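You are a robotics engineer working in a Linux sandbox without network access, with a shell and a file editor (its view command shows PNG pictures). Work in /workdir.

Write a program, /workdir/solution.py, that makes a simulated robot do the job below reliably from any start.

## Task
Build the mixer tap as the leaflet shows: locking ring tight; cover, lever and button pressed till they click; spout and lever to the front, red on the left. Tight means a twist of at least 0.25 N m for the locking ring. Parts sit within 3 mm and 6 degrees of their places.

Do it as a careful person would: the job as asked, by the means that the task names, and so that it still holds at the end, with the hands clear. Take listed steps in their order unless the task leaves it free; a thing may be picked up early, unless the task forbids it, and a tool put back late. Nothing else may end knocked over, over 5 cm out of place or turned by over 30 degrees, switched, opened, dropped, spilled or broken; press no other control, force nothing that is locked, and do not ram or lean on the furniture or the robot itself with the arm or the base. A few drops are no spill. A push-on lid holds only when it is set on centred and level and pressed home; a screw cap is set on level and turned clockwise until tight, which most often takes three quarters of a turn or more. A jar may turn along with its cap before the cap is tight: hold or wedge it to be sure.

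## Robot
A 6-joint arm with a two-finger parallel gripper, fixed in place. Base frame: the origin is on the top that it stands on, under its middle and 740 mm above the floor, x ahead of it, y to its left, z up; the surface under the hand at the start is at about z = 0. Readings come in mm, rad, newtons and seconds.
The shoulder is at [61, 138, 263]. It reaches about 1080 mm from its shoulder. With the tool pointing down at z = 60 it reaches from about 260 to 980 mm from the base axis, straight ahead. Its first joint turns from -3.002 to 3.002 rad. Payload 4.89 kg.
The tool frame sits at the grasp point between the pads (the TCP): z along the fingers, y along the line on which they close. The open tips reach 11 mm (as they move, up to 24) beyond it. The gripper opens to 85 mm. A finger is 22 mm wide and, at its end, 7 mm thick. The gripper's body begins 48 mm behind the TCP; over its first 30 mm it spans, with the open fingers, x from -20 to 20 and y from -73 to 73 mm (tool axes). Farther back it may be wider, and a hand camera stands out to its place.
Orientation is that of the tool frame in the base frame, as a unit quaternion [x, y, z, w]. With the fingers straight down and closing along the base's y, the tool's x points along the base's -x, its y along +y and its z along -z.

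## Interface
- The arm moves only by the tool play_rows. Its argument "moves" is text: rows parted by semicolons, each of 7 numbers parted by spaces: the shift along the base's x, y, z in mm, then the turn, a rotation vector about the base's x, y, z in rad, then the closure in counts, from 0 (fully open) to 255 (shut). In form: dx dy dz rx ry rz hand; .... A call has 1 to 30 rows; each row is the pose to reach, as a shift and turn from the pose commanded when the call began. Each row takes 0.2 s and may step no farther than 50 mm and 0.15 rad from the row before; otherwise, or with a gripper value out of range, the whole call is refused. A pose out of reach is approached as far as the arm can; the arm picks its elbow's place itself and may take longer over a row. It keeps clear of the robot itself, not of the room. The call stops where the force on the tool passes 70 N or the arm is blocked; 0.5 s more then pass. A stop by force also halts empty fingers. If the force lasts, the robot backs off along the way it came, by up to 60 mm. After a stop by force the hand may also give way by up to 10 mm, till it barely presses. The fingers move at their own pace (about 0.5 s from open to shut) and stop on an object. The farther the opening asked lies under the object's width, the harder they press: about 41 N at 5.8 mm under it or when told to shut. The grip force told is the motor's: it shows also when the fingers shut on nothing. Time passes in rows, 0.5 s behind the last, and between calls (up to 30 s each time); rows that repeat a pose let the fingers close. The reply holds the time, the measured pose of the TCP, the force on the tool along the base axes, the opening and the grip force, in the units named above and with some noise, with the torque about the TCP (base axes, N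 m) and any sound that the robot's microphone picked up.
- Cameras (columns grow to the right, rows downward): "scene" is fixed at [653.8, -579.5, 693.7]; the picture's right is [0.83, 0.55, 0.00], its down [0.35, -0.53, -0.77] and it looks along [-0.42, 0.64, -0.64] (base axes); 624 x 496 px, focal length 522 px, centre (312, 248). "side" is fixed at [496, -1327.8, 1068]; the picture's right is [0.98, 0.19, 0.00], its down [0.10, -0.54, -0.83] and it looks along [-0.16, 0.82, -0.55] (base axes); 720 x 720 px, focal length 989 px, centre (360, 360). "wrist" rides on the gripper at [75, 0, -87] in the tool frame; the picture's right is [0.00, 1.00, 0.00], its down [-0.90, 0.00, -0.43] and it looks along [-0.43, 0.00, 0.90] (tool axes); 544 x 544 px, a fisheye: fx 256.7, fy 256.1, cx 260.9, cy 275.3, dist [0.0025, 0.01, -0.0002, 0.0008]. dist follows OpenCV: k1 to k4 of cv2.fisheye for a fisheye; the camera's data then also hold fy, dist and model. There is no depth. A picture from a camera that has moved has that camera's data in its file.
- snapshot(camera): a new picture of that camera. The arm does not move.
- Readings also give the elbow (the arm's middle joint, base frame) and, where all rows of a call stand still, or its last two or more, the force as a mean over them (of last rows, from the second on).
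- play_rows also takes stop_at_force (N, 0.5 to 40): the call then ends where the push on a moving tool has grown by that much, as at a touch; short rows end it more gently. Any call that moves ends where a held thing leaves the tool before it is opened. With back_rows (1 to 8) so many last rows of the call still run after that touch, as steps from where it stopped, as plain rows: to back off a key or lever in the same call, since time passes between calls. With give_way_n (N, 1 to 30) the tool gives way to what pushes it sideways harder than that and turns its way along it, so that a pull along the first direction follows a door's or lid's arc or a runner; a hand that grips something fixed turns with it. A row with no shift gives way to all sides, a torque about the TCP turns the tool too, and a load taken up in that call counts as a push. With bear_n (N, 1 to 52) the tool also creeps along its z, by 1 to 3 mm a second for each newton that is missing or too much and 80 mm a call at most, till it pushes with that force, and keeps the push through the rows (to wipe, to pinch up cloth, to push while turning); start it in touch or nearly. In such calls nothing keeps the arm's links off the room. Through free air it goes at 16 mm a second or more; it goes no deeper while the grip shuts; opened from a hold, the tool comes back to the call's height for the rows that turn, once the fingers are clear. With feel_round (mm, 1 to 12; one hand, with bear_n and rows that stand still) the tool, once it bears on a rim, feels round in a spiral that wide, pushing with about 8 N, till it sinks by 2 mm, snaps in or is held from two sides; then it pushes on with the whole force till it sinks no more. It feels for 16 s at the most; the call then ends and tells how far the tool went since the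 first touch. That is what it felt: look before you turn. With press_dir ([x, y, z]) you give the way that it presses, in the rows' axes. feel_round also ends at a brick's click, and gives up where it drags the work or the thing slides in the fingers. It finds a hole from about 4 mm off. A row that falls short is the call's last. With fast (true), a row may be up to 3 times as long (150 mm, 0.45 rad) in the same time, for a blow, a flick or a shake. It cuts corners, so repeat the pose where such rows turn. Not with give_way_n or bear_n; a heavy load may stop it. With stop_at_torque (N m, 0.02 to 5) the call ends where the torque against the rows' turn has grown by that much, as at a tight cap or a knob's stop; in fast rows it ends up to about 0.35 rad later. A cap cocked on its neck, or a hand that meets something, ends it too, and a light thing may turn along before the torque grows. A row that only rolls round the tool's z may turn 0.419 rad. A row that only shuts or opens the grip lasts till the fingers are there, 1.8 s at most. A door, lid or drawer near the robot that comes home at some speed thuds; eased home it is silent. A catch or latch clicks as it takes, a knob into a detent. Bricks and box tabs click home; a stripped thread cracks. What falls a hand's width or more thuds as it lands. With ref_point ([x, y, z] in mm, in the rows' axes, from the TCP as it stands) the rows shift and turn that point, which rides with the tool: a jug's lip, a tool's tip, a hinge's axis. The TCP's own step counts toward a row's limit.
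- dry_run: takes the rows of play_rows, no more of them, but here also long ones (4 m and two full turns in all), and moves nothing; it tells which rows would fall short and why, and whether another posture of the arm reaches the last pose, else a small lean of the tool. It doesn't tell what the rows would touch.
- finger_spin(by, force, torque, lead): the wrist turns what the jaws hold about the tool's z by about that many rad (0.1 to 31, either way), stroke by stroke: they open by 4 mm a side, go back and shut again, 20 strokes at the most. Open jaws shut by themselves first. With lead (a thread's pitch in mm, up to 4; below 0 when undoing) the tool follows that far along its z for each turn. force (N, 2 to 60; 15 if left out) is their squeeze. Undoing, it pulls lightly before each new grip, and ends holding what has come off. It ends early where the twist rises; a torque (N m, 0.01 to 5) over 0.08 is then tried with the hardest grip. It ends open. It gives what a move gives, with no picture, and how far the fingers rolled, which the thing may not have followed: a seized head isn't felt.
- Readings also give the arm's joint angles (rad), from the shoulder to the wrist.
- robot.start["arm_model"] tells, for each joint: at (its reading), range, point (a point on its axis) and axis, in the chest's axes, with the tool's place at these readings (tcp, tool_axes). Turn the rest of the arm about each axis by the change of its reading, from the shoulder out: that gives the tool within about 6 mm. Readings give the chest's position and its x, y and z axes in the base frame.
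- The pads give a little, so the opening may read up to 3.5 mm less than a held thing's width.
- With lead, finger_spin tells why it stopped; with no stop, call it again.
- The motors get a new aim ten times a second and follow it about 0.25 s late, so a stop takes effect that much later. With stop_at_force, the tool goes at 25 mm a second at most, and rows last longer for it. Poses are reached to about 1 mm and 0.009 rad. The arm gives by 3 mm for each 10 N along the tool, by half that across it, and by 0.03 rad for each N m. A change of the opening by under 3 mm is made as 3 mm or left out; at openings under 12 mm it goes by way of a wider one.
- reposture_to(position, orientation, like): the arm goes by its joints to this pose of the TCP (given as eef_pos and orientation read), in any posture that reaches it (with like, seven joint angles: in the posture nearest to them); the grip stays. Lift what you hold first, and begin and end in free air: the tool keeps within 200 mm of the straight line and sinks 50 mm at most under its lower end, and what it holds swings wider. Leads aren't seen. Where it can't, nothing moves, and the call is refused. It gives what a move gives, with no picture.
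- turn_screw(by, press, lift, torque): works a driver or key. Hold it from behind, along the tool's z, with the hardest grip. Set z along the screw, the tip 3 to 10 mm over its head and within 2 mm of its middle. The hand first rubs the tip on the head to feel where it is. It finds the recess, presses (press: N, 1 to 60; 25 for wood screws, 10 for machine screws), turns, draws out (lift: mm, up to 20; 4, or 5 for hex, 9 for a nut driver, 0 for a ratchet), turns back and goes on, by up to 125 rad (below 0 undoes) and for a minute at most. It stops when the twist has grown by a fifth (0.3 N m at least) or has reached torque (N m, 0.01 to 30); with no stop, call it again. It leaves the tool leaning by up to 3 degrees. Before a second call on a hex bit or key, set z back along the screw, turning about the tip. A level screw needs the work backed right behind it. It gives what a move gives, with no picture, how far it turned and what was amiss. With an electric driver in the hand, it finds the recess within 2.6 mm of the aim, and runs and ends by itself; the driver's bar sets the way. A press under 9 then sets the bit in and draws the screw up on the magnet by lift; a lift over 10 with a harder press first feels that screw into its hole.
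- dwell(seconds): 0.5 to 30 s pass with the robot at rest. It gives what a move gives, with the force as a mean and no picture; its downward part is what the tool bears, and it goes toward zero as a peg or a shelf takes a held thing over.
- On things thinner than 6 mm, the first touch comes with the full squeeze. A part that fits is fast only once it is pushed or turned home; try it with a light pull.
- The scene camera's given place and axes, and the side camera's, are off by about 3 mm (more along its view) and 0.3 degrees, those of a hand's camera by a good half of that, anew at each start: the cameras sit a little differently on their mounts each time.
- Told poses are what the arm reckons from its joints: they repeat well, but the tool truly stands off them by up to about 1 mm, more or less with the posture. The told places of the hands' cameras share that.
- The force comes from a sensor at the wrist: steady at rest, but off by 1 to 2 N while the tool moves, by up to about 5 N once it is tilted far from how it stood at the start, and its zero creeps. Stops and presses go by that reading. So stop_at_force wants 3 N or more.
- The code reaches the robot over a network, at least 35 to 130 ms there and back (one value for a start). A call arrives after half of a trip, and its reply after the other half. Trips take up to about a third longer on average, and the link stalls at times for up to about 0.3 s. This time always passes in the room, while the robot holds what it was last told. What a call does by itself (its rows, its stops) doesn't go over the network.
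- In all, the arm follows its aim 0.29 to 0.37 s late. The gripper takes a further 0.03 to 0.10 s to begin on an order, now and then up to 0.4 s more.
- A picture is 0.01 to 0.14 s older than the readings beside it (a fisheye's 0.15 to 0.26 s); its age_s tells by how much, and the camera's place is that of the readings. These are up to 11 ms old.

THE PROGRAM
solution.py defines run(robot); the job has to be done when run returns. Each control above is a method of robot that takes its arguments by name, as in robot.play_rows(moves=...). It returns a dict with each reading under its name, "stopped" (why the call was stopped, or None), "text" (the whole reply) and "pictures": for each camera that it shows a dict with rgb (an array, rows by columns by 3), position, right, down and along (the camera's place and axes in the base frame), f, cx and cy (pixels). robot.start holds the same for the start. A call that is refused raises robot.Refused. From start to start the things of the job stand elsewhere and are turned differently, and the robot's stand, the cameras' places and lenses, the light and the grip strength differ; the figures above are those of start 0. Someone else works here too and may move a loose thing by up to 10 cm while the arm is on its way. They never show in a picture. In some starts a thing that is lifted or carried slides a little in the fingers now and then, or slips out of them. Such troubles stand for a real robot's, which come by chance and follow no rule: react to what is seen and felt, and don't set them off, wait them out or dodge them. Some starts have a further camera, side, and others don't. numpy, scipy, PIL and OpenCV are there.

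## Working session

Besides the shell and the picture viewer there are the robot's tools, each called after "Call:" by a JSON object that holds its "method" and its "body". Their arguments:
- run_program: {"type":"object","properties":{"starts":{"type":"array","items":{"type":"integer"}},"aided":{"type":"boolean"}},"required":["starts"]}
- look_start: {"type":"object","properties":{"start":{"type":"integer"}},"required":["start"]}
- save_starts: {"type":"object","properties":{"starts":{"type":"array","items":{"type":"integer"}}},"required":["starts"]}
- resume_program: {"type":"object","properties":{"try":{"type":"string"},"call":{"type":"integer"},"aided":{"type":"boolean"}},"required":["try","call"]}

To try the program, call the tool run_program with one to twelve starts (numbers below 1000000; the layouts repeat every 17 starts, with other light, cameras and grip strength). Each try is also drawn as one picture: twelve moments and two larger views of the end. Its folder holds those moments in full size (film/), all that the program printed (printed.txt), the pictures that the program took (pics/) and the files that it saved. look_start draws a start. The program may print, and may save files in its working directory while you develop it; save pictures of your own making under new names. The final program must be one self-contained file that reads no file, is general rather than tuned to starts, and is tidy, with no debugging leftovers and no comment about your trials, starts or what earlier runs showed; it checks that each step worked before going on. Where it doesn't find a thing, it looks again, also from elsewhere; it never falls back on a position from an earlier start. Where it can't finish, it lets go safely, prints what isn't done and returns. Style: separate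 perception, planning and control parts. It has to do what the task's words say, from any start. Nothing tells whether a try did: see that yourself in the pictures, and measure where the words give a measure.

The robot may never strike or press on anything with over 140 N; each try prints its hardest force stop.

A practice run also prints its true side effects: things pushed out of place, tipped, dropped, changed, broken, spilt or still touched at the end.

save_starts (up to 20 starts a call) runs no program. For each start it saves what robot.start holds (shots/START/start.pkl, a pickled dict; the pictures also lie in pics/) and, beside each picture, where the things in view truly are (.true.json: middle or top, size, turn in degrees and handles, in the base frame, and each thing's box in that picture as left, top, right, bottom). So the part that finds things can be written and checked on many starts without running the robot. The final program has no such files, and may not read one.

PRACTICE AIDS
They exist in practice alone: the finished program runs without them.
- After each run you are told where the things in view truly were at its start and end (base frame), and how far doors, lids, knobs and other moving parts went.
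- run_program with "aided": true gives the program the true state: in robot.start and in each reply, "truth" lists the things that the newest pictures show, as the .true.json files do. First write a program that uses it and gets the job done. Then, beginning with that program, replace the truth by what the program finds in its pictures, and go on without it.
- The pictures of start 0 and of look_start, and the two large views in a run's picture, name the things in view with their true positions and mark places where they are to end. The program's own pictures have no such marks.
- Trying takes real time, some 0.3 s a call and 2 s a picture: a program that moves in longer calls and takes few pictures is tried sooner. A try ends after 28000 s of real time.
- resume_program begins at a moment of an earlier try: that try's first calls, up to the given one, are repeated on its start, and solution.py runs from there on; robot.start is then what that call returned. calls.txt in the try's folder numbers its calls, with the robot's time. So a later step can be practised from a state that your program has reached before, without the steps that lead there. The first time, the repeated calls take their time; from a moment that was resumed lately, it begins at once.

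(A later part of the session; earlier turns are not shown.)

View /tmp/a.png

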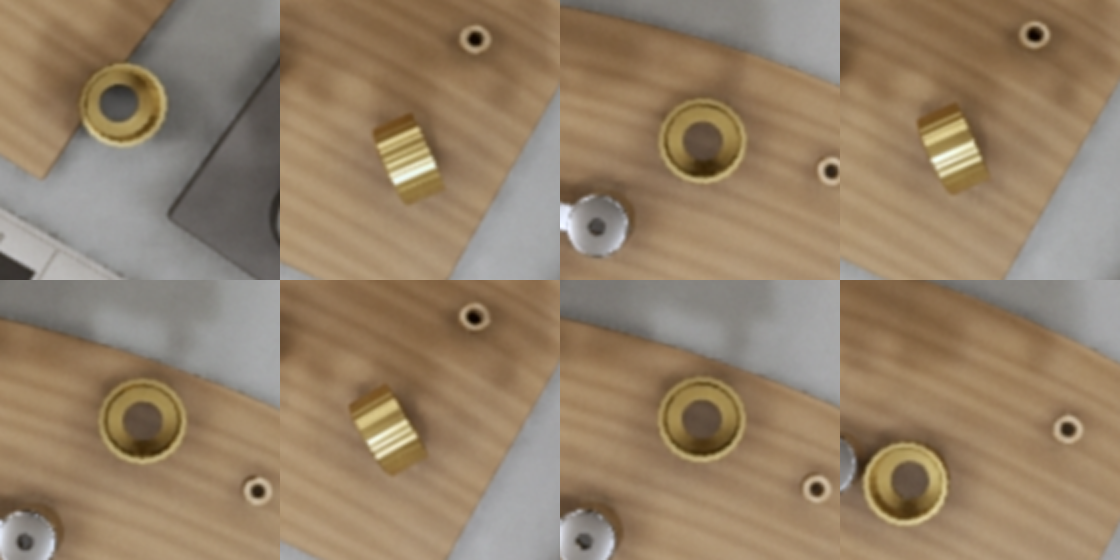

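```bash
cd /workdir; wc -l src/*.py; cat src/g_job.py
```

```text
   85 src/a_head.py
  221 src/b_shapes.py
  167 src/c_see.py
  268 src/c_see2.py
  193 src/d_route.py
  233 src/e_plan.py
  161 src/f_arm.py
  616 src/g_job.py
 1944 total


# ------------------------------------------------------------------ control: the job

LOOKOUT_HEIGHT = 350.0
PEG_TOP = 40.0
BOARD_PLACES = [(50, -290, 0), (50, 290, 0)]
OTHER_PLACES = [(60, 0, 0), (170, -150, 0), (170, 150, 0), (40, -430, 0), (40, 430, 0)]
SEARCH_LOOKS = [(250, SEEN), (190, FAINT)]  # the height, and the least score that is followed up
CLOSE_LOOKS = [  # turns and setbacks to choose from; then the scores that settle it, against and for
    ((0, -1, 1, -2, 2), (75, 115), 0, 1),
    ((0.8, -0.8, 0), (5, 145), 0.12, SURE),
    ((-1.5, 1.5, 0), (145, 5), 0.25, 0.48),
    ((2.2, -2.2, 1.4, -0.7), (40, 110), 0.35, 0.35)]
HOME = 2.5          # a part that stops within this height of its place is home
ASKEW = 5 * DEG
TIGHT = 0.45        # N m
THREAD_LEAD = 1.5
TRIES = 12          # for each step


class Job:
    def __init__(self, robot):
        self.arm = Arm(robot)
        self.mount = np.eye(4)  # the correction of the hand camera's place
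        self.body = None        # the tap body's pose
        self.fixtures = STAND
        self.loose = {}         # by name, the latest sighting of each part that lies about
        self.built = []
        self.load = None        # the held part's sighting, in the tool's frame
        self.source = None      # its sighting where it was picked up
        self.taken_at = None    # the tool's pose there
        self.lost_at = []       # where to look first for a part that has left the hand

    # ---- getting about

    def obstacles(self, without=None):
        things = [(seen.shape, seen.pose) for name, seen in self.loose.items() if name != without]
        if self.body is not None:
            things += [(BODY, self.body)] + [(step.shape, self.seat_of(step)) for step in self.built]
        return np.vstack([self.fixtures] + [columns(*thing) for thing in things])

    def airspace(self):
        """The obstacles for a journey: a loose part may have been moved to anywhere."""
        tallest = max([PEG_TOP] + [BOARD_TOP + step.shape.height for step in STEPS if step not in self.built])
        return np.vstack([self.obstacles(), everywhere(tallest)])

    def seat_of(self, step):
        return self.body @ pose_of(UP * step.seat)

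    def stack_height(self):
        return max([BODY.height] + [step.seat + step.shape.height for step in self.built])

    def hand_and_load(self):
        points = hand_points(self.arm.width)
        return np.vstack([points, apply(self.load.pose, load_points(self.load.shape))]) if self.load else points

    def way_to(self, goal):
        return route(self.arm.pose, goal, self.hand_and_load(), self.airspace(), bool(self.load))

    def can_carry(self, start, goal, width, *beyond):
        """Whether the arm can go to the start, and from there to the goal with something in its hand."""
        carrying = route(start, goal, hand_points(width), self.airspace(), True)
        return self.arm.reaches(self.way_to(start), [*carrying, *beyond])

    def go(self, goal):
        """Travels to the goal; where there is little room, the last way down is felt."""
        arm, way = self.arm, self.way_to(goal)
        tight = way[-2][2, 3] > goal[2, 3] + 1 and clearance(swept(goal, self.hand_and_load()), self.obstacles()) < 6
        arrived = arm.follow(way[:-1] if tight else way, 25.0 if self.load else 36.0)
        if not arrived or tight and not arm.lower(goal[2, 3], 5, 4.0):
            raise Setback("the arm was stopped on its way")

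    def back_out(self, step=8.0):
        """Straight up till the hand and its load are clear of everything."""
        arm = self.arm
        height = safe_height(arm.pose, self.hand_and_load(), self.airspace())
        return arm.rise(height, step) or arm.cramped and arm.send([leant_out(arm.pose)] * 2) and arm.rise(height, step)

    def view(self):
        return View(self.arm.picture(), self.mount)

    def view_from(self, poses):
        """A picture from the first of these poses that is in reach, if any is."""
        obstacles = np.vstack([self.obstacles(), everywhere(PEG_TOP)])
        for pose in poses:
            pose = at_height(pose, max(pose[2, 3], safe_height(pose, hand_points(85), obstacles)))
            if abs(split_tool(pose)[0]) < ROLL_LIMIT and self.arm.reaches(self.way_to(pose)):
                self.go(pose)
                return self.view()
        return None

    # ---- finding the tap body

    def lookouts(self):
        """Pictures of the whole worktop, from more and more places."""
        self.arm.rise(LOOKOUT_HEIGHT, 36.0)
        yield self.view()
        yield View(self.arm.picture("scene"))
        for bearing in (0.0, 0.7, -0.7, 1.3):
            place = np.append(FIRST_AXIS, LOOKOUT_HEIGHT) + 520 * unit(bearing)
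            view = self.view_from([tool_pose(place, neutral_yaw(place))])
            if view:
                yield view

    def find_body(self):
        for view in self.lookouts():
            guess = candidates(view, BODY, pose_of((450, 100, 0)), 650)[0]
            if match(view, BODY, guess[None])[0] > 0.25 and self.measure_body(guess[:3, 3]):
                self.fixtures = np.vstack([STAND, leaflet_columns(self.body)])
                return
            self.arm.rise(LOOKOUT_HEIGHT, 36.0)
        raise Setback("the tap body is not to be seen")

    def measure_body(self, place):
        """Looks at the body from several sides, which also tells how the hand camera sits."""
        self.body = None
        above = self.view_from(viewpoints(place, 300, setbacks=(40, 90)))
        seen = above and sighting([above], BODY, candidates(above, BODY, pose_of(place), 110)[0], STANDING)
        if not seen or seen.score < SEEN:
            return False
        self.body = seen.pose
        views = [self.view_from(viewpoints(seen.pose[:3, 3], height, [angle], [0]))
                 for angle, height in ((0.8, 220), (1.6, 150), (0, 150), (-1.6, 150))]
        views = [view for view in views if view]
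        if len(views) < 3:
            return False
        pose, mount = fit(views, BODY.edges, seen.pose, STANDING, mount_slack=MOUNT,
                          reaches=(7, 5, 3, 2, 1.5, 1.5), lowest_row=FINGER_ROW)
        log('body', pose[:3, 3].round(1), '%.1f' % (heading(pose) / DEG), mount[:3, 3].round(1), [round(float(match(view, BODY, pose[None])[0]), 2) for view in views])  # DBG
        if min(match(view, BODY, pose[None])[0] for view in views) < SEEN:
            return False
        self.body, self.mount = pose, mount
        return True

    def track_body(self, view):
        """Takes the body's place from its plate in this picture; tells how far it has moved."""
        seen = sighting([view], PLATE, self.body, STANDING)
        if seen.score < SURE:
            guess = candidates(view, PLATE, self.body, 115, np.arange(-24, 25, 4) * DEG)[0]
            elsewhere = sighting([view], PLATE, guess, STANDING)
            seen = elsewhere if elsewhere.score > max(seen.score + 0.13, 0.25) else seen
        log('   plate %.2f' % seen.score, delta(self.body, self.body, seen.pose, PLATE))  # DBG
        if seen.score < 0.13:
            raise Setback("the tap's plate is not to be seen")
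        moved = np.linalg.norm((seen.pose - self.body)[:2, 3])
        trust = 1 if moved > 2.5 else ramp(seen.score, SEEN, SURE)  # the load may hide much of the plate
        self.body = blend(self.body, seen.pose, trust)
        return moved

    # ---- finding the parts

    def has_room(self, seen):
        """Whether a part can be where it seems to be, or something else stands there."""
        others = [Sighting(COVER, self.body, 1.0), *self.loose.values()]
        return is_free(seen.middle, self.body) and not any(map(seen.overlaps, others))

    def survey(self):
        """Notes the parts that stand on the two boards."""
        found = []
        for place in apply(self.body, BOARD_PLACES):
            view = self.view_from(viewpoints(place, 250))
            for step in STEPS if view else []:
                if step in self.built: continue  # DBG
                found += sightings(view, step.shape, place, 200, step.shape.rests[:1])
            record('survey', view, shape='slip ring', place=place)  # DBG
        self.loose = tell_apart([one for one in found if one.score > SEEN and self.has_room(one)])
        log('survey', {s: (o.middle.round().astype(int).tolist(), round(o.score, 2)) for s, o in self.loose.items()})  # DBG

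    def leads(self, shape):
        """Sightings that may be the part: the last one, then those near by, then those from all over the worktop."""
        tried = [self.loose[shape.name]] if shape.name in self.loose else []
        yield from tried
        self.loose.pop(shape.name, None)
        near, self.lost_at = [one.middle for one in tried] + self.lost_at, []
        far = apply(self.body, BOARD_PLACES + OTHER_PLACES)
        for (height, least), place in [*product(SEARCH_LOOKS, near), *product(SEARCH_LOOKS, far)]:
            view = self.view_from(viewpoints(place, height))
            found = [rocked([view], one) for one in any_way(view, shape, place, 200)] if view else []
            found = [one for one in found if one.score > least and self.has_room(one)]
            if view: record('survey', view, shape=shape.name, place=place)  # DBG
            log('   search', shape.name, np.round(place), [(o.middle.round().astype(int).tolist(), round(tilt_of(o.pose) / DEG), round(o.score, 2)) for o in sorted(found, key=lambda o: -o.score)[:3]])  # DBG
            for _ in range(3):
                found = [one for one in found if not any(map(one.repeats, tried))]
                if found:
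                    tried.append(clearest(found))
                    yield propped_up(view, shape, tried[-1])

    def examine(self, shape, lead):
        """Looks closely at a lead; if the part is there, notes it and gives the pictures that show it."""
        views = []
        target = apply(lead.pose, (30, 0, shape.height)) if shape.bar_tip else lead.middle
        for turns, setbacks, too_low, enough in CLOSE_LOOKS:
            view = self.view_from(viewpoints(target, target[2] + (90 if shape.bar_tip else 70), turns, setbacks))
            views += [view] if view else []
            if view: record('spot', view, shape=shape.name, pose=lead.pose)  # DBG
            if view and len(views) > 1:
                seen = pinned_down(views, shape, lead)
                log('   spot', shape.name, '%.2f' % seen.score, seen.middle.round(1), 'tilt %.1f' % (tilt_of(seen.pose) / DEG), [round(float(match(v, seen.shape, seen.pose[None])[0]), 2) for v in views], delta(np.eye(4), lead.pose, seen.pose, shape))  # DBG
                if seen.score > enough:
                    self.loose[shape.name] = seen
                    return [view for view in views if match(view, seen.shape, seen.pose[None])[0] > 0.35]
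                if seen.score < too_low:
                    break
        return []

    def inspect(self, shape):
        """Finds a loose part, wherever it has got to; gives close pictures of it."""
        self.arm.asked = 85
        for lead in self.leads(shape):
            views = self.examine(shape, lead)
            if views:
                return views
        raise GiveUp(f"the {shape.name} is nowhere to be seen")

    def find_lug(self, views):
        """Looks round the cartridge till its lug shows; the new pictures are added to the views."""
        seen = self.loose[CARTRIDGE.name]
        for angle in (0.0, 2.1, -2.1, 1.0, -1.0, 2.7):
            view = self.view_from(viewpoints(seen.middle, seen.middle[2] + 45, [angle], [0, 30]))
            if view:
                views.append(view)
                seen = sighting(views, CARTRIDGE, seen.pose)
                pose = with_lug_in_front(views, seen.pose)
                if pose is not None:
                    self.loose[CARTRIDGE.name] = replace(seen, pose=pose)
                    return
        raise Setback("the cartridge's lug is not to be seen")

    # ---- taking a part

    def choose_grip(self, step, failed):
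        pose = self.loose[step.shape.name].pose
        for grip in grasps(step, pose, self.body, self.obstacles(without=step.shape.name), failed):
            tool = pose @ grip
            at_tap = over_tap(step, np.linalg.inv(grip), self.body, step.release)
            if self.can_carry(tool, at_tap, step.width):
                log('   grip yaw %.0f lean %.0f room %.1f' % (heading(grip) / DEG, np.arccos(min(1, -grip[2, 2])) / DEG, clearance(apply(tool, hand_points(step.opening)), self.obstacles(step.shape.name))))  # DBG
                return grip
        if step.shape is SPOUT:
            self.stand_up(step, failed)
        raise Setback(f"the {step.shape.name} lay out of reach")

    def approach(self, step, failed):
        """Brings the hand over the standing part and makes sure that it is still there; gives the grip."""
        shape, before = step.shape, None
        for _ in range(6):
            views = self.inspect(shape)
            if self.loose[shape.name].fallen:
                self.stand_up(step, failed)
                continue
            if shape is CARTRIDGE:
                self.find_lug(views)
            seen, grip = self.loose[shape.name], self.choose_grip(step, failed)
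            self.go(shifted(seen.pose @ grip, UP * (shape.height - step.tips + 42)))
            views.append(self.view())
            now = sighting(views, shape, seen.pose)
            log('   above %.2f last %.2f' % (now.score, match(views[-1], shape, now.pose[None])[0]), now.middle.round(1), 'tilt %.1f' % (tilt_of(now.pose) / DEG), delta(np.eye(4), seen.pose, now.pose, shape))  # DBG
            record('above', views[-1], shape=shape.name, pose=now.pose)  # DBG
            glare = before is not None and before.distance(seen) < 2
            if match(views[-1], shape, now.pose[None])[0] > SEEN or glare:
                self.loose[shape.name] = settled(views, now)
                log('   settled %.2f' % self.loose[shape.name].score, delta(np.eye(4), now.pose, self.loose[shape.name].pose, shape))  # DBG
                return grip
            before = seen
        raise Setback(f"the {shape.name} does not stay standing")

    def close_on(self, shape, tool, width, tolerance, failed):
        """Shuts the fingers on a loose part and takes it as the load."""
        arm = self.arm
        held = np.linalg.inv(arm.measured) @ self.loose[shape.name].pose
        held[1, 3] += (np.linalg.inv(tool) @ arm.measured)[1, 3]
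        arm.set_opening(width - 2)
        arm.set_opening(max(width - 10, 0))
        if abs(arm.width - width) > tolerance:
            failed.append(tool)
            raise Setback(f"the fingers did not close on the {shape.name}")
        self.source, self.taken_at = self.loose.pop(shape.name), arm.measured
< truncated lines 289-311 >
...      name = step.shape.name
        seen = self.loose[name]
        board = min(apply(self.body, BOARD_PLACES), key=lambda place: np.linalg.norm(place - seen.middle))
        view = self.view_from(viewpoints(board, 250))
        places = bare_places(view, board, step.shape.radius + 12) if view else []
        obstacles = self.obstacles(without=name)
        if hemmed_in(seen.pose, failed):
            plans = shiftings(step, seen.pose, places, obstacles)
        else:
            plans = rightings(step, seen.pose, places, obstacles, failed)
        for tool, put in plans[:100]:
            if self.can_carry(tool, put, step.waist[2], withdrawn(put)):
                return tool, put
        failed.append(self.arm.pose)  # counts as a failed grasp, so that the other kind gets its turn
        raise Setback(f"the fallen {name} is out of reach")

    def stand_up(self, step, failed):
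        """Turns a fallen or tipped part towards upright and sets it down on a bare part of a board."""
        step = as_it_lies(step, self.loose[step.shape.name].pose, failed)
        arm, shape, width = self.arm, step.shape, step.waist[2]
        tool, put = self.choose_righting(step, failed)
        log('   stand up: pick lean %.0f put lean %.0f' % (180 - tilt_of(tool) / DEG, 180 - tilt_of(put) / DEG), 'tilt %.0f -> %.0f' % (tilt_of(self.loose[shape.name].pose) / DEG, tilt_of(put @ np.linalg.inv(tool) @ self.loose[shape.name].pose) / DEG), (np.linalg.inv(tool) @ self.loose[shape.name].pose @ (step.waist[0], 0, step.waist[1], 1)).round(1))  # DBG
        arm.asked = step.wide_opening
        self.go(shifted(tool, UP * (shape.radius + 35)))
        if not arm.lower(tool[2, 3] - 1, 4, 3.0) and arm.z > tool[2, 3] + 3:
            failed.append(tool)
            raise Setback(f"the fingers met something beside the {shape.name}")
        arm.send([at_height(tool, max(tool[2, 3], arm.z + 2))] * 2)
        self.close_on(shape, tool, width, 6, failed)
        self.go(shifted(put, UP * 25))
        arm.lower(put[2, 3] - 10, 3, 2.0)
        arm.set_opening(step.wide_opening)
        arm.follow([withdrawn(arm.pose)], 5.0)
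        self.lost_at, self.load = [self.load.shape.middle(put @ self.load.pose)], None
        failed.clear()
        self.back_out()

    def check_load(self, step):
        if abs(self.arm.width - step.width) > 4:
            raise Setback(f"the {step.shape.name} has slipped out")

    def let_go(self):
        """Puts a held part back where it came from, and lifts the open hand clear."""
        arm = self.arm
        if self.load and arm.holds():
            slid = self.source.pose[:3, 3] - (self.taken_at @ self.load.pose)[:3, 3]
            tool = shifted(self.taken_at, slid)
            self.back_out()
            for _ in range(3):
                if arm.follow(self.way_to(shifted(tool, UP * PEG_TOP)), 25.0):
                    break
            arm.lower(tool[2, 3] - 8, 5, 2.5)
            if self.load.shape is SPOUT and arm.z > tool[2, 3] + 12:
                arm.bear(9, feel_round=5)
            self.loose[self.load.shape.name], self.lost_at = self.source, [arm.pose[:3, 3]]
        elif self.load:
            self.lost_at = [(self.source.pose[:3, 3] + arm.pose[:3, 3]) / 2, arm.pose[:3, 3], self.source.pose[:3, 3]]
        self.load = None
        arm.set_opening(min(arm.width + 12, 85))
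        self.back_out(15.0)

    # ---- putting it on the tap

    def line_up(self, step, slid_across):
        """Brings the held part over the tap, by pictures of both; gives the tool's pose at the release."""
        for _ in range(4):
            self.go(over_tap(step, self.load.pose, self.body, self.stack_height() + 18))
            self.check_load(step)
            view, held = self.view(), self.load.pose
            moved = self.track_body(view)
            slide = np.cross(held[:3, 2], (0, 1, 0)) if slid_across else -held[:3, 2]
            self.load = in_hand(view, step.shape, self.arm.measured, held, step.pads, slide)
            if self.load.score < 0.3:
                self.load.pose = held
                raise Setback(f"the {step.shape.name} has turned in the fingers")
            goal = over_tap(step, self.load.pose, self.body, step.release)
            if not self.arm.reaches([at_height(goal, self.arm.z), goal]):
                raise Setback(f"the {step.shape.name} sits too crooked in the fingers")
            if moved < 10 and np.linalg.norm(turn_between(held, self.load.pose)) < 12 * DEG:
                break
        return goal

    def feed(self, step, goal):
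        """Lowers the held part towards the goal, feeling for the way in; tells how far short it stays."""
        arm = self.arm
        arm.follow([shifted(goal, UP * (step.entry - step.release + 22))], 12.0)
        arm.follow([shifted(goal, UP * (step.entry - step.release + 6))], 8.0)
        log('   aim off', (arm.measured - goal)[:2, 3].round(2), 'goal z %.1f' % goal[2, 3])  # DBG
        slides_down = step.shape is SLIP_RING
        free = arm.lower(goal[2, 3] - (0 if slides_down else 11), 6, 2.5)
        log('   lowered gap %.1f' % (arm.z - goal[2, 3]))  # DBG
        if free and not slides_down and not arm.clicked:
            raise Setback(f"the {step.shape.name} has not met the tap")
        for reach, near_enough in ((3, max(HOME, step.release - step.seat)), (5, step.engaged)):
            self.check_load(step)
            if not free and not arm.clicked and arm.z > goal[2, 3] + near_enough:
                arm.bear(12, feel_round=reach)
                log('   felt gap %.1f' % (arm.z - goal[2, 3]))  # DBG
        self.check_load(step)
        return 0.0 if arm.clicked else arm.z - goal[2, 3]

    def put_on(self, step):
        """Sets the held part on the tap and lets go of it there."""
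        slid_across = False
        for _ in range(3):
            gap = self.feed(step, self.line_up(step, slid_across))
            if gap < step.engaged:
                self.arm.set_opening(step.opening)
                self.load, self.lost_at = None, [self.body[:3, 3]]
                return
            # Where the part stands on the rim, its height is known, so the next picture tells the rest.
            miss = gap - (step.entry - step.release)
            slid_across = abs(miss) < 8
            if slid_across:
                self.load.pose = self.load.pose @ pose_of(-UP * miss)
            self.back_out()
        raise Setback(f"the {step.shape.name} does not go on")

    # ---- making it fast

    def touch_top(self, step):
        """Sets the fingertips on the part's top; tells how far above its place that is."""
        arm = self.arm
        height = step.seat + step.shape.height + tip_reach(step.spread)
        over = tool_pose((*self.body[:2, 3], height + 14), heading(arm.pose))
        arm.rise(over[2, 3])
        arm.asked = step.spread
        arm.settle(over)
        arm.set_opening(step.spread)
        arm.lower(height - 6, 5, 2.0)
        log('   top gap %.1f' % (arm.z - height))  # DBG
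        return arm.z - height

    def is_fast(self, step):
        """Tries the part with a light pull."""
        arm, grip = self.arm, self.seat_of(step) @ grip_on(step, 0, 0)
        self.back_out()
        arm.set_opening(step.opening)
        self.go(grip)
        arm.set_opening(step.width - 10)
        fast = not arm.send(in_steps(grip, [shifted(grip, UP * 5)], 0.4), stop_at_force=4) and "pop" not in arm.heard
        arm.adopt_measured()
        arm.set_opening(step.opening)
        log('   fast', fast)  # DBG
        return fast

    def press(self, step):
        """Presses the part home with the fingertips, unless it has clicked already."""
        arm = self.arm
        if step.clicks and arm.clicked:
            return
        gap = self.touch_top(step)
        if step.clicks:
            if gap < 2 * HOME:
                arm.lower(arm.z - 15, 33, 1.2)
            if gap < 2 * HOME and not arm.clicked:
                arm.bear(45, rows=12)
            log('   pressed, clicks', int(arm.clicked))  # DBG
            home = arm.clicked or gap < HOME and self.is_fast(step)
        else:
            if gap > HOME:
                arm.bear(12)
                gap = self.touch_top(step)
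            home = gap < HOME
        if not home:
            self.lost_at = []
            self.loose[step.shape.name] = Sighting(step.shape, shifted(self.seat_of(step), UP * gap), 1.0)
            raise Setback(f"the {step.shape.name} is not home")

    def tighten(self, step):
        """Starts the locking ring on its thread and screws it down till it is tight."""
        arm = self.arm
        for _ in range(3):
            grip = self.body @ pose_of(UP * step.release) @ grip_on(step, 0, 0)
            arm.set_opening(step.opening)
            arm.settle(grip)
            arm.set_opening(step.width - 10)
            arm.bear(6, spin=1.5, stop_at_torque=0.4)
            arm.set_opening(step.opening)
            arm.settle(grip)
            turned, tight = 0.0, False
            while not tight and turned < 40:
                angle, tight = arm.spin(25, TIGHT, THREAD_LEAD)
                turned += max(angle, 5)
            arm.set_opening(step.opening)
            log('   rolled %.1f' % turned, tight)  # DBG
            if self.touch_top(step) < HOME and tight:
                return
            self.look_at_tap(step.entry + step.shape.height + 45)
            if tight:
                arm.set_opening(step.opening)
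                arm.settle(grip)
                arm.spin(-turned - 3, 2 * TIGHT, -THREAD_LEAD)
        raise GiveUp("the locking ring does not get tight")

    # ---- looking the tap over

    def look_at_tap(self, height, yaw=0.0):
        self.back_out(15.0)
        self.arm.asked = 85
        self.go(self.body @ tool_pose((0, 0, height), yaw))
        view = self.view()
        self.track_body(view)
        record('seated', view, shape=self.built[-1].shape.name if self.built else 'tap body', body=self.body)  # DBG
        return view

    def side_views(self, height):
        """Pictures of the tap from two sides, where the lever doesn't hide the spout."""
        yaws = [yaw * DEG for yaw in (90, -90, 45, -45)]
        yaws = [yaw for yaw in yaws if abs(split_tool(self.body @ tool_pose((0, 0, 0), yaw))[0]) < ROLL_LIMIT]
        return [self.look_at_tap(height, yaw) for yaw in yaws[:2]]

    def is_in_place(self, step):
        """Looks for a part that has left the hand over the tap; tells whether it is in its place."""
        if not any(np.linalg.norm((place - self.body[:3, 3])[:2]) < 70 for place in self.lost_at):
            return False
        views = self.side_views(max(step.entry, self.stack_height()) + step.shape.height + 45)
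        seen = on_tap(views, step.shape, self.seat_of(step), self.stack_height() + 4)
        log('   on tap %.2f' % seen.score, delta(self.body, self.seat_of(step), seen.pose, step.shape))  # DBG
        home = seen.score > SEEN and sits_right(step, np.linalg.inv(self.body) @ seen.pose)
        if seen.score > FAINT:
            self.lost_at = []
            if not home:
                self.loose[step.shape.name] = seen
        return home

    def swings(self, steps):
        """How far these parts are turned from their places; infinite for what can't be seen."""
        views, swings = self.side_views(self.stack_height() + 60), {}
        for step in steps:
            finder = spout_on if step.shape is SPOUT else button_on
            seen = clearest(finder(view, self.seat_of(step)) for view in views)
            swings[step] = wrap(heading(seen.pose) - heading(self.body)) if seen.score > SEEN else np.inf
            log('   swing', step.shape.name, '%.2f %.1f' % (seen.score, wrap(heading(seen.pose) - heading(self.body)) / DEG))  # DBG
        return swings

    def turn_back(self, step, swing):
        """Turns a part that sits on the tap back by this angle."""
        arm = self.arm
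        way, (before, during) = way_to_turn(step, self.seat_of(step), swing, step is not self.built[-1])
        arm.asked = before
        self.go(way[0] @ pose_of(-UP * 60))
        if arm.follow(way[:1], 8.0):
            arm.set_opening(during)
            arm.follow(way, 3.0)
        arm.set_opening(before)
        arm.follow([arm.pose @ pose_of(-UP * 60)], 15.0)
        if step.clicks:
            self.press(step)

    def straighten(self, steps, tolerance):
        """Turns these parts on the tap till they face the front; gives the names of those that may not."""
        swings = dict.fromkeys(steps, np.inf)
        for goes_left in (3, 2, 1, 0):
            try:
                swings = self.swings(steps)
                if max(map(abs, swings.values())) < tolerance:
                    break
                for step, swing in swings.items():
                    if goes_left and tolerance <= abs(swing) < np.inf:
                        self.turn_back(step, swing)
            except Setback as setback:
                self.recover(setback)
        return [step.shape.name for step, swing in swings.items() if abs(swing) > ASKEW]

    # ---- the steps in their order

    def carry_out(self, step):
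        failed = []
        for _ in range(TRIES):
            try:
                log('STEP', step.shape.name)  # DBG
                self.arm.clicked = False
                if not self.is_in_place(step):
                    self.take(step, failed)
                    self.put_on(step)
                if step.shape is LOCKING_RING:
                    self.tighten(step)
                elif step.shape is not SLIP_RING:  # the spout's height tells whether that is home
                    self.press(step)
                self.built, self.lost_at = self.built + [step], []
                self.back_out(15.0)
                return
            except Setback as setback:
                self.recover(setback)
        raise GiveUp(f"the {step.shape.name} could not be fitted")

    def recover(self, setback):
        print(f"Trying again: {setback}.")
        log(f"Trying again: {setback}.")  # DBG
        self.let_go()

    def build(self):
        self.find_body()
        self.survey()
        for step in STEPS:
            self.carry_out(step)
            if step is SPOUT_STEP:
                self.straighten([step], 1.7 * DEG)
        askew = self.straighten([SPOUT_STEP, BUTTON_STEP], 2.7 * DEG)
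        if askew:
            raise GiveUp(f"the {' and the '.join(askew)} may sit askew")


def run(robot):
    job = Job(robot)
    try:
        job.build()
        print("The tap is built.")
    except (Setback, GiveUp, robot.Refused) as trouble:
        job.let_go()
        missing = [step.shape.name for step in STEPS if step not in job.built]
        print(f"Stopped: {trouble}. Not done: {', '.join(missing) or 'the last check'}.")
    finally:  # DBG
        import pickle; pickle.dump(RECORD, open('log.pkl', 'wb')); open('log.txt', 'w').write('\n'.join(LOG) + '\n')  # DBG
    job.arm.rise(min(280, ceiling(job.arm.pose[:3, 3])))
```

```bash
cd /workdir; cat src/e_plan.py
```

```text
# ------------------------------------------------------------------ planning: the steps and their grasps

ANY_WAY = np.arange(0, 360, 15) * DEG
CLEAR_OF_BAR = np.array([0, 15, -15, 30, -30, 180, 165, -165, 150, -150]) * DEG
OVER_BAR = np.array([90, 80, 100, -90, -80, -100]) * DEG  # one finger over the bar, so that it can't sag
ON_FLATS = np.array([0, 90, 180, 270]) * DEG


@dataclass(eq=False)
class Step:
    """One step of the leaflet. Heights are those of the part's underside, unless said otherwise."""
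    shape: Shape
    width: float        # the opening read when the part is held
    tips: float         # the fingertips' height above the part's underside
    grips: np.ndarray   # headings of the tool, from the part's front, at which it can be held
    entry: float        # the height at which it first meets the tap
    release: float      # the height at which it is let go
    seat: float         # the height at which it ends
    spread: float       # the opening at which the fingertips touch its top
    waist: tuple = ()   # where it is held when it has fallen over: x, z and the width there
    clicks: bool = False

    @property
    def opening(self):
        return self.width + 13

    @property
    def wide_opening(self):
        """The opening that goes round the part when it has fallen over."""
        return self.waist[2] + (26 if self.waist[0] else 18)

    @property
    def engaged(self):
        """How far short of the release it may stop and still be sure to be on the tap."""
        return 0.4 * (self.entry - self.release)

    @property
    def pads(self):
        """The middle of the pads' touch on the part, in the tool's frame."""
        return UP * (tip_reach(self.width) - (self.shape.height - self.tips) / 2)


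STEPS = [
    Step(SLIP_RING, 53.0, 1.5, ANY_WAY, entry=105, release=51, seat=35, spread=45),
    Step(SPOUT, 52.0, 41.0, OVER_BAR, entry=105, release=43, seat=43, spread=46, waist=(0, 48, 52)),
    Step(CARTRIDGE, 9.2, 54.0, ON_FLATS, entry=105, release=75, seat=75, spread=0, waist=(0, 30, 36)),
    Step(LOCKING_RING, 50.0, 8.0, ANY_WAY, entry=122, release=100, seat=96, spread=28, waist=(0, 12, 50)),
    Step(COVER, 58.5, 8.0, ANY_WAY, entry=121, release=97, seat=96, spread=28, waist=(0, 15, 58), clicks=True),
    Step(LEVER, 39.5, 8.0, CLEAR_OF_BAR, entry=147, release=132, seat=131, spread=0, waist=(38, 26.5, 14), clicks=True),
    Step(BUTTON, 17.9, 8.5, ANY_WAY, entry=159, release=152, seat=152, spread=0, waist=(0, 10, 18), clicks=True),
]
SPOUT_STEP, BUTTON_STEP = STEPS[1], STEPS[6]


def grip_on(step, yaw, lean):
    """The tool's pose in the part's frame when it holds the part."""
    pads = tool_pose(UP * (step.tips + 4 + 8 * abs(lean)), yaw, lean)
    return pads @ pose_of(UP * (4 - tip_reach(step.width)))


def way_to_turn(step, seat, swing, covered):
    """The tool's way that turns a seated part back by this angle, and the openings before and during it.

    The topmost part is held. Once other parts cover the spout, shut fingers push its bar from the side.
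    """
    handle, openings = grip_on(step, step.grips[0], 0), (step.opening, step.width - 10)
    if covered:
        side = np.sign(swing)
        handle = tool_pose((50, 21.7 * side, 28), side * np.pi / 2, -0.5) @ pose_of(-UP * tip_reach(0))
        openings, swing = (0, 0), swing + 0.18 * side
    return [seat @ upright((0, 0, 0), angle) @ handle for angle in np.linspace(swing, 0, 12)], openings


def sits_right(step, pose):
    """Whether a part at this pose in the tap body's frame only needs to be made fast."""
    askew = step.shape.keyed and abs(heading(pose)) > 6 * DEG
    return pose[2, 3] < step.release + step.engaged and tilt_of(pose) < 6 * DEG and not askew


def sameness(tool, failed):
    """The cost of a grasp for putting the fingers in much the same places as those that have failed."""
    return sum(25 * ramp(abs(tool[:3, 1] @ other[:3, 1]), 0.5, 1) * ramp(np.linalg.norm((tool - other)[:3, 3]), 14, 0)
               for other in failed)


def levelled(shape, pose):
    """The part's pose raised just off its support and set upright."""
    middle = apply(pose, UP * shape.height / 3)
    return upright(middle + UP * (2 + shape.radius * np.sin(tilt_of(pose)) - shape.height / 3), heading(pose))


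def over_tap(step, held, body, height):
    """The tool's pose that has the held part on the tap's axis at this height, facing the front."""
    tool = body @ pose_of(UP * height) @ np.linalg.inv(held)
    if step.shape.keyed:
        return tool
    return nudge(np.r_[0, 0, 0, UP * (heading(body) - heading(tool))], body[:3, 3]) @ tool


def grasps(step, pose, body, obstacles, failed):
    """Ways to hold the part, as tool poses in its frame; the roomiest and most upright come first."""
    options = []
    hand = hand_points(step.opening)
    for yaw in step.grips:
        for lean in (0, 0.2, -0.2, 0.4, -0.4, 0.55, -0.55):
            grip = grip_on(step, yaw, lean)
            at_tap = over_tap(step, np.linalg.inv(grip), body, step.seat)
            rolls = [abs(split_tool(tool)[0]) for tool in (pose @ grip, at_tap)]
            room = clearance(swept(pose @ grip, hand), obstacles)
            if max(rolls) < ROLL_LIMIT:
                cost = (60 * abs(lean) - min(room, 14) - 4 * min(room, 2) + 0.5 * rolls[0]
                        + 1.5 * abs(wrap(heading(at_tap) - heading(body))) + sameness(pose @ grip, failed))
                options.append((cost, grip))
    return [grip for _, grip in sorted(options, key=lambda option: option[0])]


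# ------------------------------------------------------------------ planning: standing a fallen part up
# The part is taken with the hand leant one way and set down with it leant the other way. What is
# upside down gets onto its side in one go and onto its feet in the next. The spout tips forward onto
# its bar, and the hand has to lean with it; so the bar is not left pointing at the robot.

BAR_FACES = np.array([turn([0, -13 * DEG, 0]) @ UP, (0, 1, 0)])
BAR_ROOTS = {SPOUT: (14, 41), LEVER: (16, 29)}  # the heights between which a bar is in a finger's way


def upside_down(pose):
    return tilt_of(pose) > 150 * DEG


def hemmed_in(pose, failed):
    """Whether a part on its side has to be moved first, as the fingers keep finding no room beside it."""
    return FALLEN < tilt_of(pose) < np.pi - FALLEN and len(failed) % 3 == 2


def as_it_lies(step, pose, failed):
    """The step with the waist that suits the way its part lies."""
    if hemmed_in(pose, failed):
        return replace(step, waist=(0, step.shape.height / 2, step.shape.height))
    if step.shape is LEVER and upside_down(pose):
        return replace(step, waist=(0, 5, step.width))
    if step.shape is SPOUT and tilt_of(pose) < FALLEN:
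        return replace(step, waist=(62, 33, 24))
    return step


def turning_axes(shape, pose):
    """The level axes about which a fallen part can be turned towards upright."""
    if upside_down(pose):
        return [unit(heading(pose) + angle) for angle in ((0, np.pi) if shape.bar_tip else ANY_WAY[::2])]
    axis = np.cross(pose[:3, 2], UP)
    return [axis / (np.linalg.norm(axis) + 1e-9)]


def waist_grips(step, pose, axis):
    """Tool poses that hold a fallen part so that it can be turned about this level axis, each with its cost."""
    x, z, width = step.waist
    hand, ground = hand_points(width), lowest(pose, hull(step.shape))
    by_bar, (bar_bottom, bar_top) = x > 0, BAR_ROOTS.get(step.shape, (np.inf, np.inf))
    closing = min(BAR_FACES @ pose[:3, :3].T, key=lambda face: abs(face[2])) if by_bar else axis
    leans, slides = ([0], (-7, 0, 7)) if by_bar else (np.arange(-4, 5) * 0.2, (-6, -3, 0, 3, 6))
    for side, lean, slide, depth in product((-1, 1), leans, slides, (3, 5, 8)):
        tool = tool_pose(apply(pose, (x, 0, z)), np.arctan2(closing[1], closing[0]) + side * np.pi / 2, lean)
        tool = tool @ pose_of((slide, 0, depth - tip_reach(width)))
        fingers = apply(np.linalg.inv(pose) @ tool, hand[:12])[:, 2]
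        on_bar = not by_bar and fingers.min() < bar_top and fingers.max() > bar_bottom
        if lowest(tool, hand) > ground + 1 and lowest(tool, hand[-6:]) > ground + 10 and not on_bar:
            yield 12 * abs(lean) - 2 * min(depth, 11 - abs(slide)), tool


def raised(step, pose, tool, axis):
    """The held part's pose turned up as far as the hand can set it down, with the cost of that."""
    outside, hand = hull(step.shape), hand_points(step.waist[2])
    hand[:, 2] += 6 * (hand[:, 2] < 0)
    options = []
    for tilt in (0, 8, 16, 24, 30, 36, 42, 80, 90, 100, 110):
        turned = nudge(np.r_[0, 0, 0, axis * (tilt_of(pose) - tilt * DEG)], step.shape.middle(pose)) @ pose
        turned = shifted(turned, UP * (lowest(pose, outside) - lowest(turned, outside)))
        put = turned @ np.linalg.inv(pose) @ tool
        drop = max(lowest(pose, outside) + 1 - lowest(put, hand), 0)
        if tilt * DEG <= max(tilt_of(pose) - 0.5, 0) and drop < 10:
            options.append((0.6 * tilt + 3 * drop + 25 * max(2.1 - tilt_of(put), 0), shifted(turned, UP * drop)))
    return min(options, key=lambda option: option[0], default=(np.inf, pose))


def withdrawn(tool):
    return tool @ pose_of(-UP * 50)


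def strain(tool, points, obstacles):
    """The cost of a leant pose of the tool: for things in the way, for the wrist's roll and for a tight elbow."""
    place = wrist_centre(tool) - UP * 242
    roll = abs(split_tool(pose_of(place, tool[:3, :3]))[0])
    if min(clearance(housings(pose), obstacles) for pose in (tool, withdrawn(tool))) < 25:
        return np.inf
    room = clearance(swept(tool, points), np.vstack([obstacles, everywhere(-12)]))
    cramped = max(INNER_RADIUS + 30 - radius_of(place), 0) + max(place[2] + 80 - ceiling(place), 0)
    return 10 * max(8 - room, 0) + roll + 100 * max(roll - 2.3, 0) + 0.5 * cramped


def cheapest_first(options):
    return [(tool, put) for cost, tool, put in sorted(options, key=lambda option: option[0]) if cost < np.inf]


def rightings(step, pose, places, obstacles, failed):
    """Ways to stand a fallen part up at one of the places, best first: where the tool takes it and sets it down."""
    hand, outside, plans, options = hand_points(step.wide_opening), hull(step.shape), [], []
    for axis in turning_axes(step.shape, pose):
        for grip_cost, tool in waist_grips(step, pose, axis):
            cost, turned = raised(step, pose, tool, axis)
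            plans.append((grip_cost + cost + strain(tool, hand, obstacles) + sameness(tool, failed), tool, turned))
    for cost, tool, turned in sorted(plans, key=lambda plan: plan[0])[:12]:
        held = np.linalg.inv(tool) @ pose
        points = np.vstack([hand, apply(held, outside)])
        for spin, place in product(spun(step.shape, turned, ANY_WAY[::2]), places):
            foot = np.append(apply(spin, UP * step.shape.height / 2)[:2], lowest(pose, outside))
            put = shifted(spin, place - foot) @ np.linalg.inv(held)
            swing = abs(split_tool(put)[0] - split_tool(tool)[0])
            inward = max(spin[:3, 0] @ (place - outward(place, 1)), 0) * (step.shape is SPOUT)
            options.append((cost + swing + 40 * inward + strain(put, points, obstacles), tool, put))
    return cheapest_first(options)


def shiftings(step, pose, places, obstacles):
    """Ways to take a part on its side by the two ends and lay it at one of the places, best first."""
    _, z, width = step.waist
    middle, ground, hand, options = apply(pose, UP * z), lowest(pose, hull(step.shape)), hand_points(width), []
    for side, place in product((-1, 1), places):
        tool = tool_pose(middle + UP * (tip_reach(width) - 5), np.arctan2(pose[1, 2], pose[0, 2]) + side * np.pi / 2)
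        put = shifted(tool, place - np.append(middle[:2], ground))
        options.append((strain(tool, hand, obstacles) + strain(put, hand, obstacles), tool, put))
    return cheapest_first(options)
```

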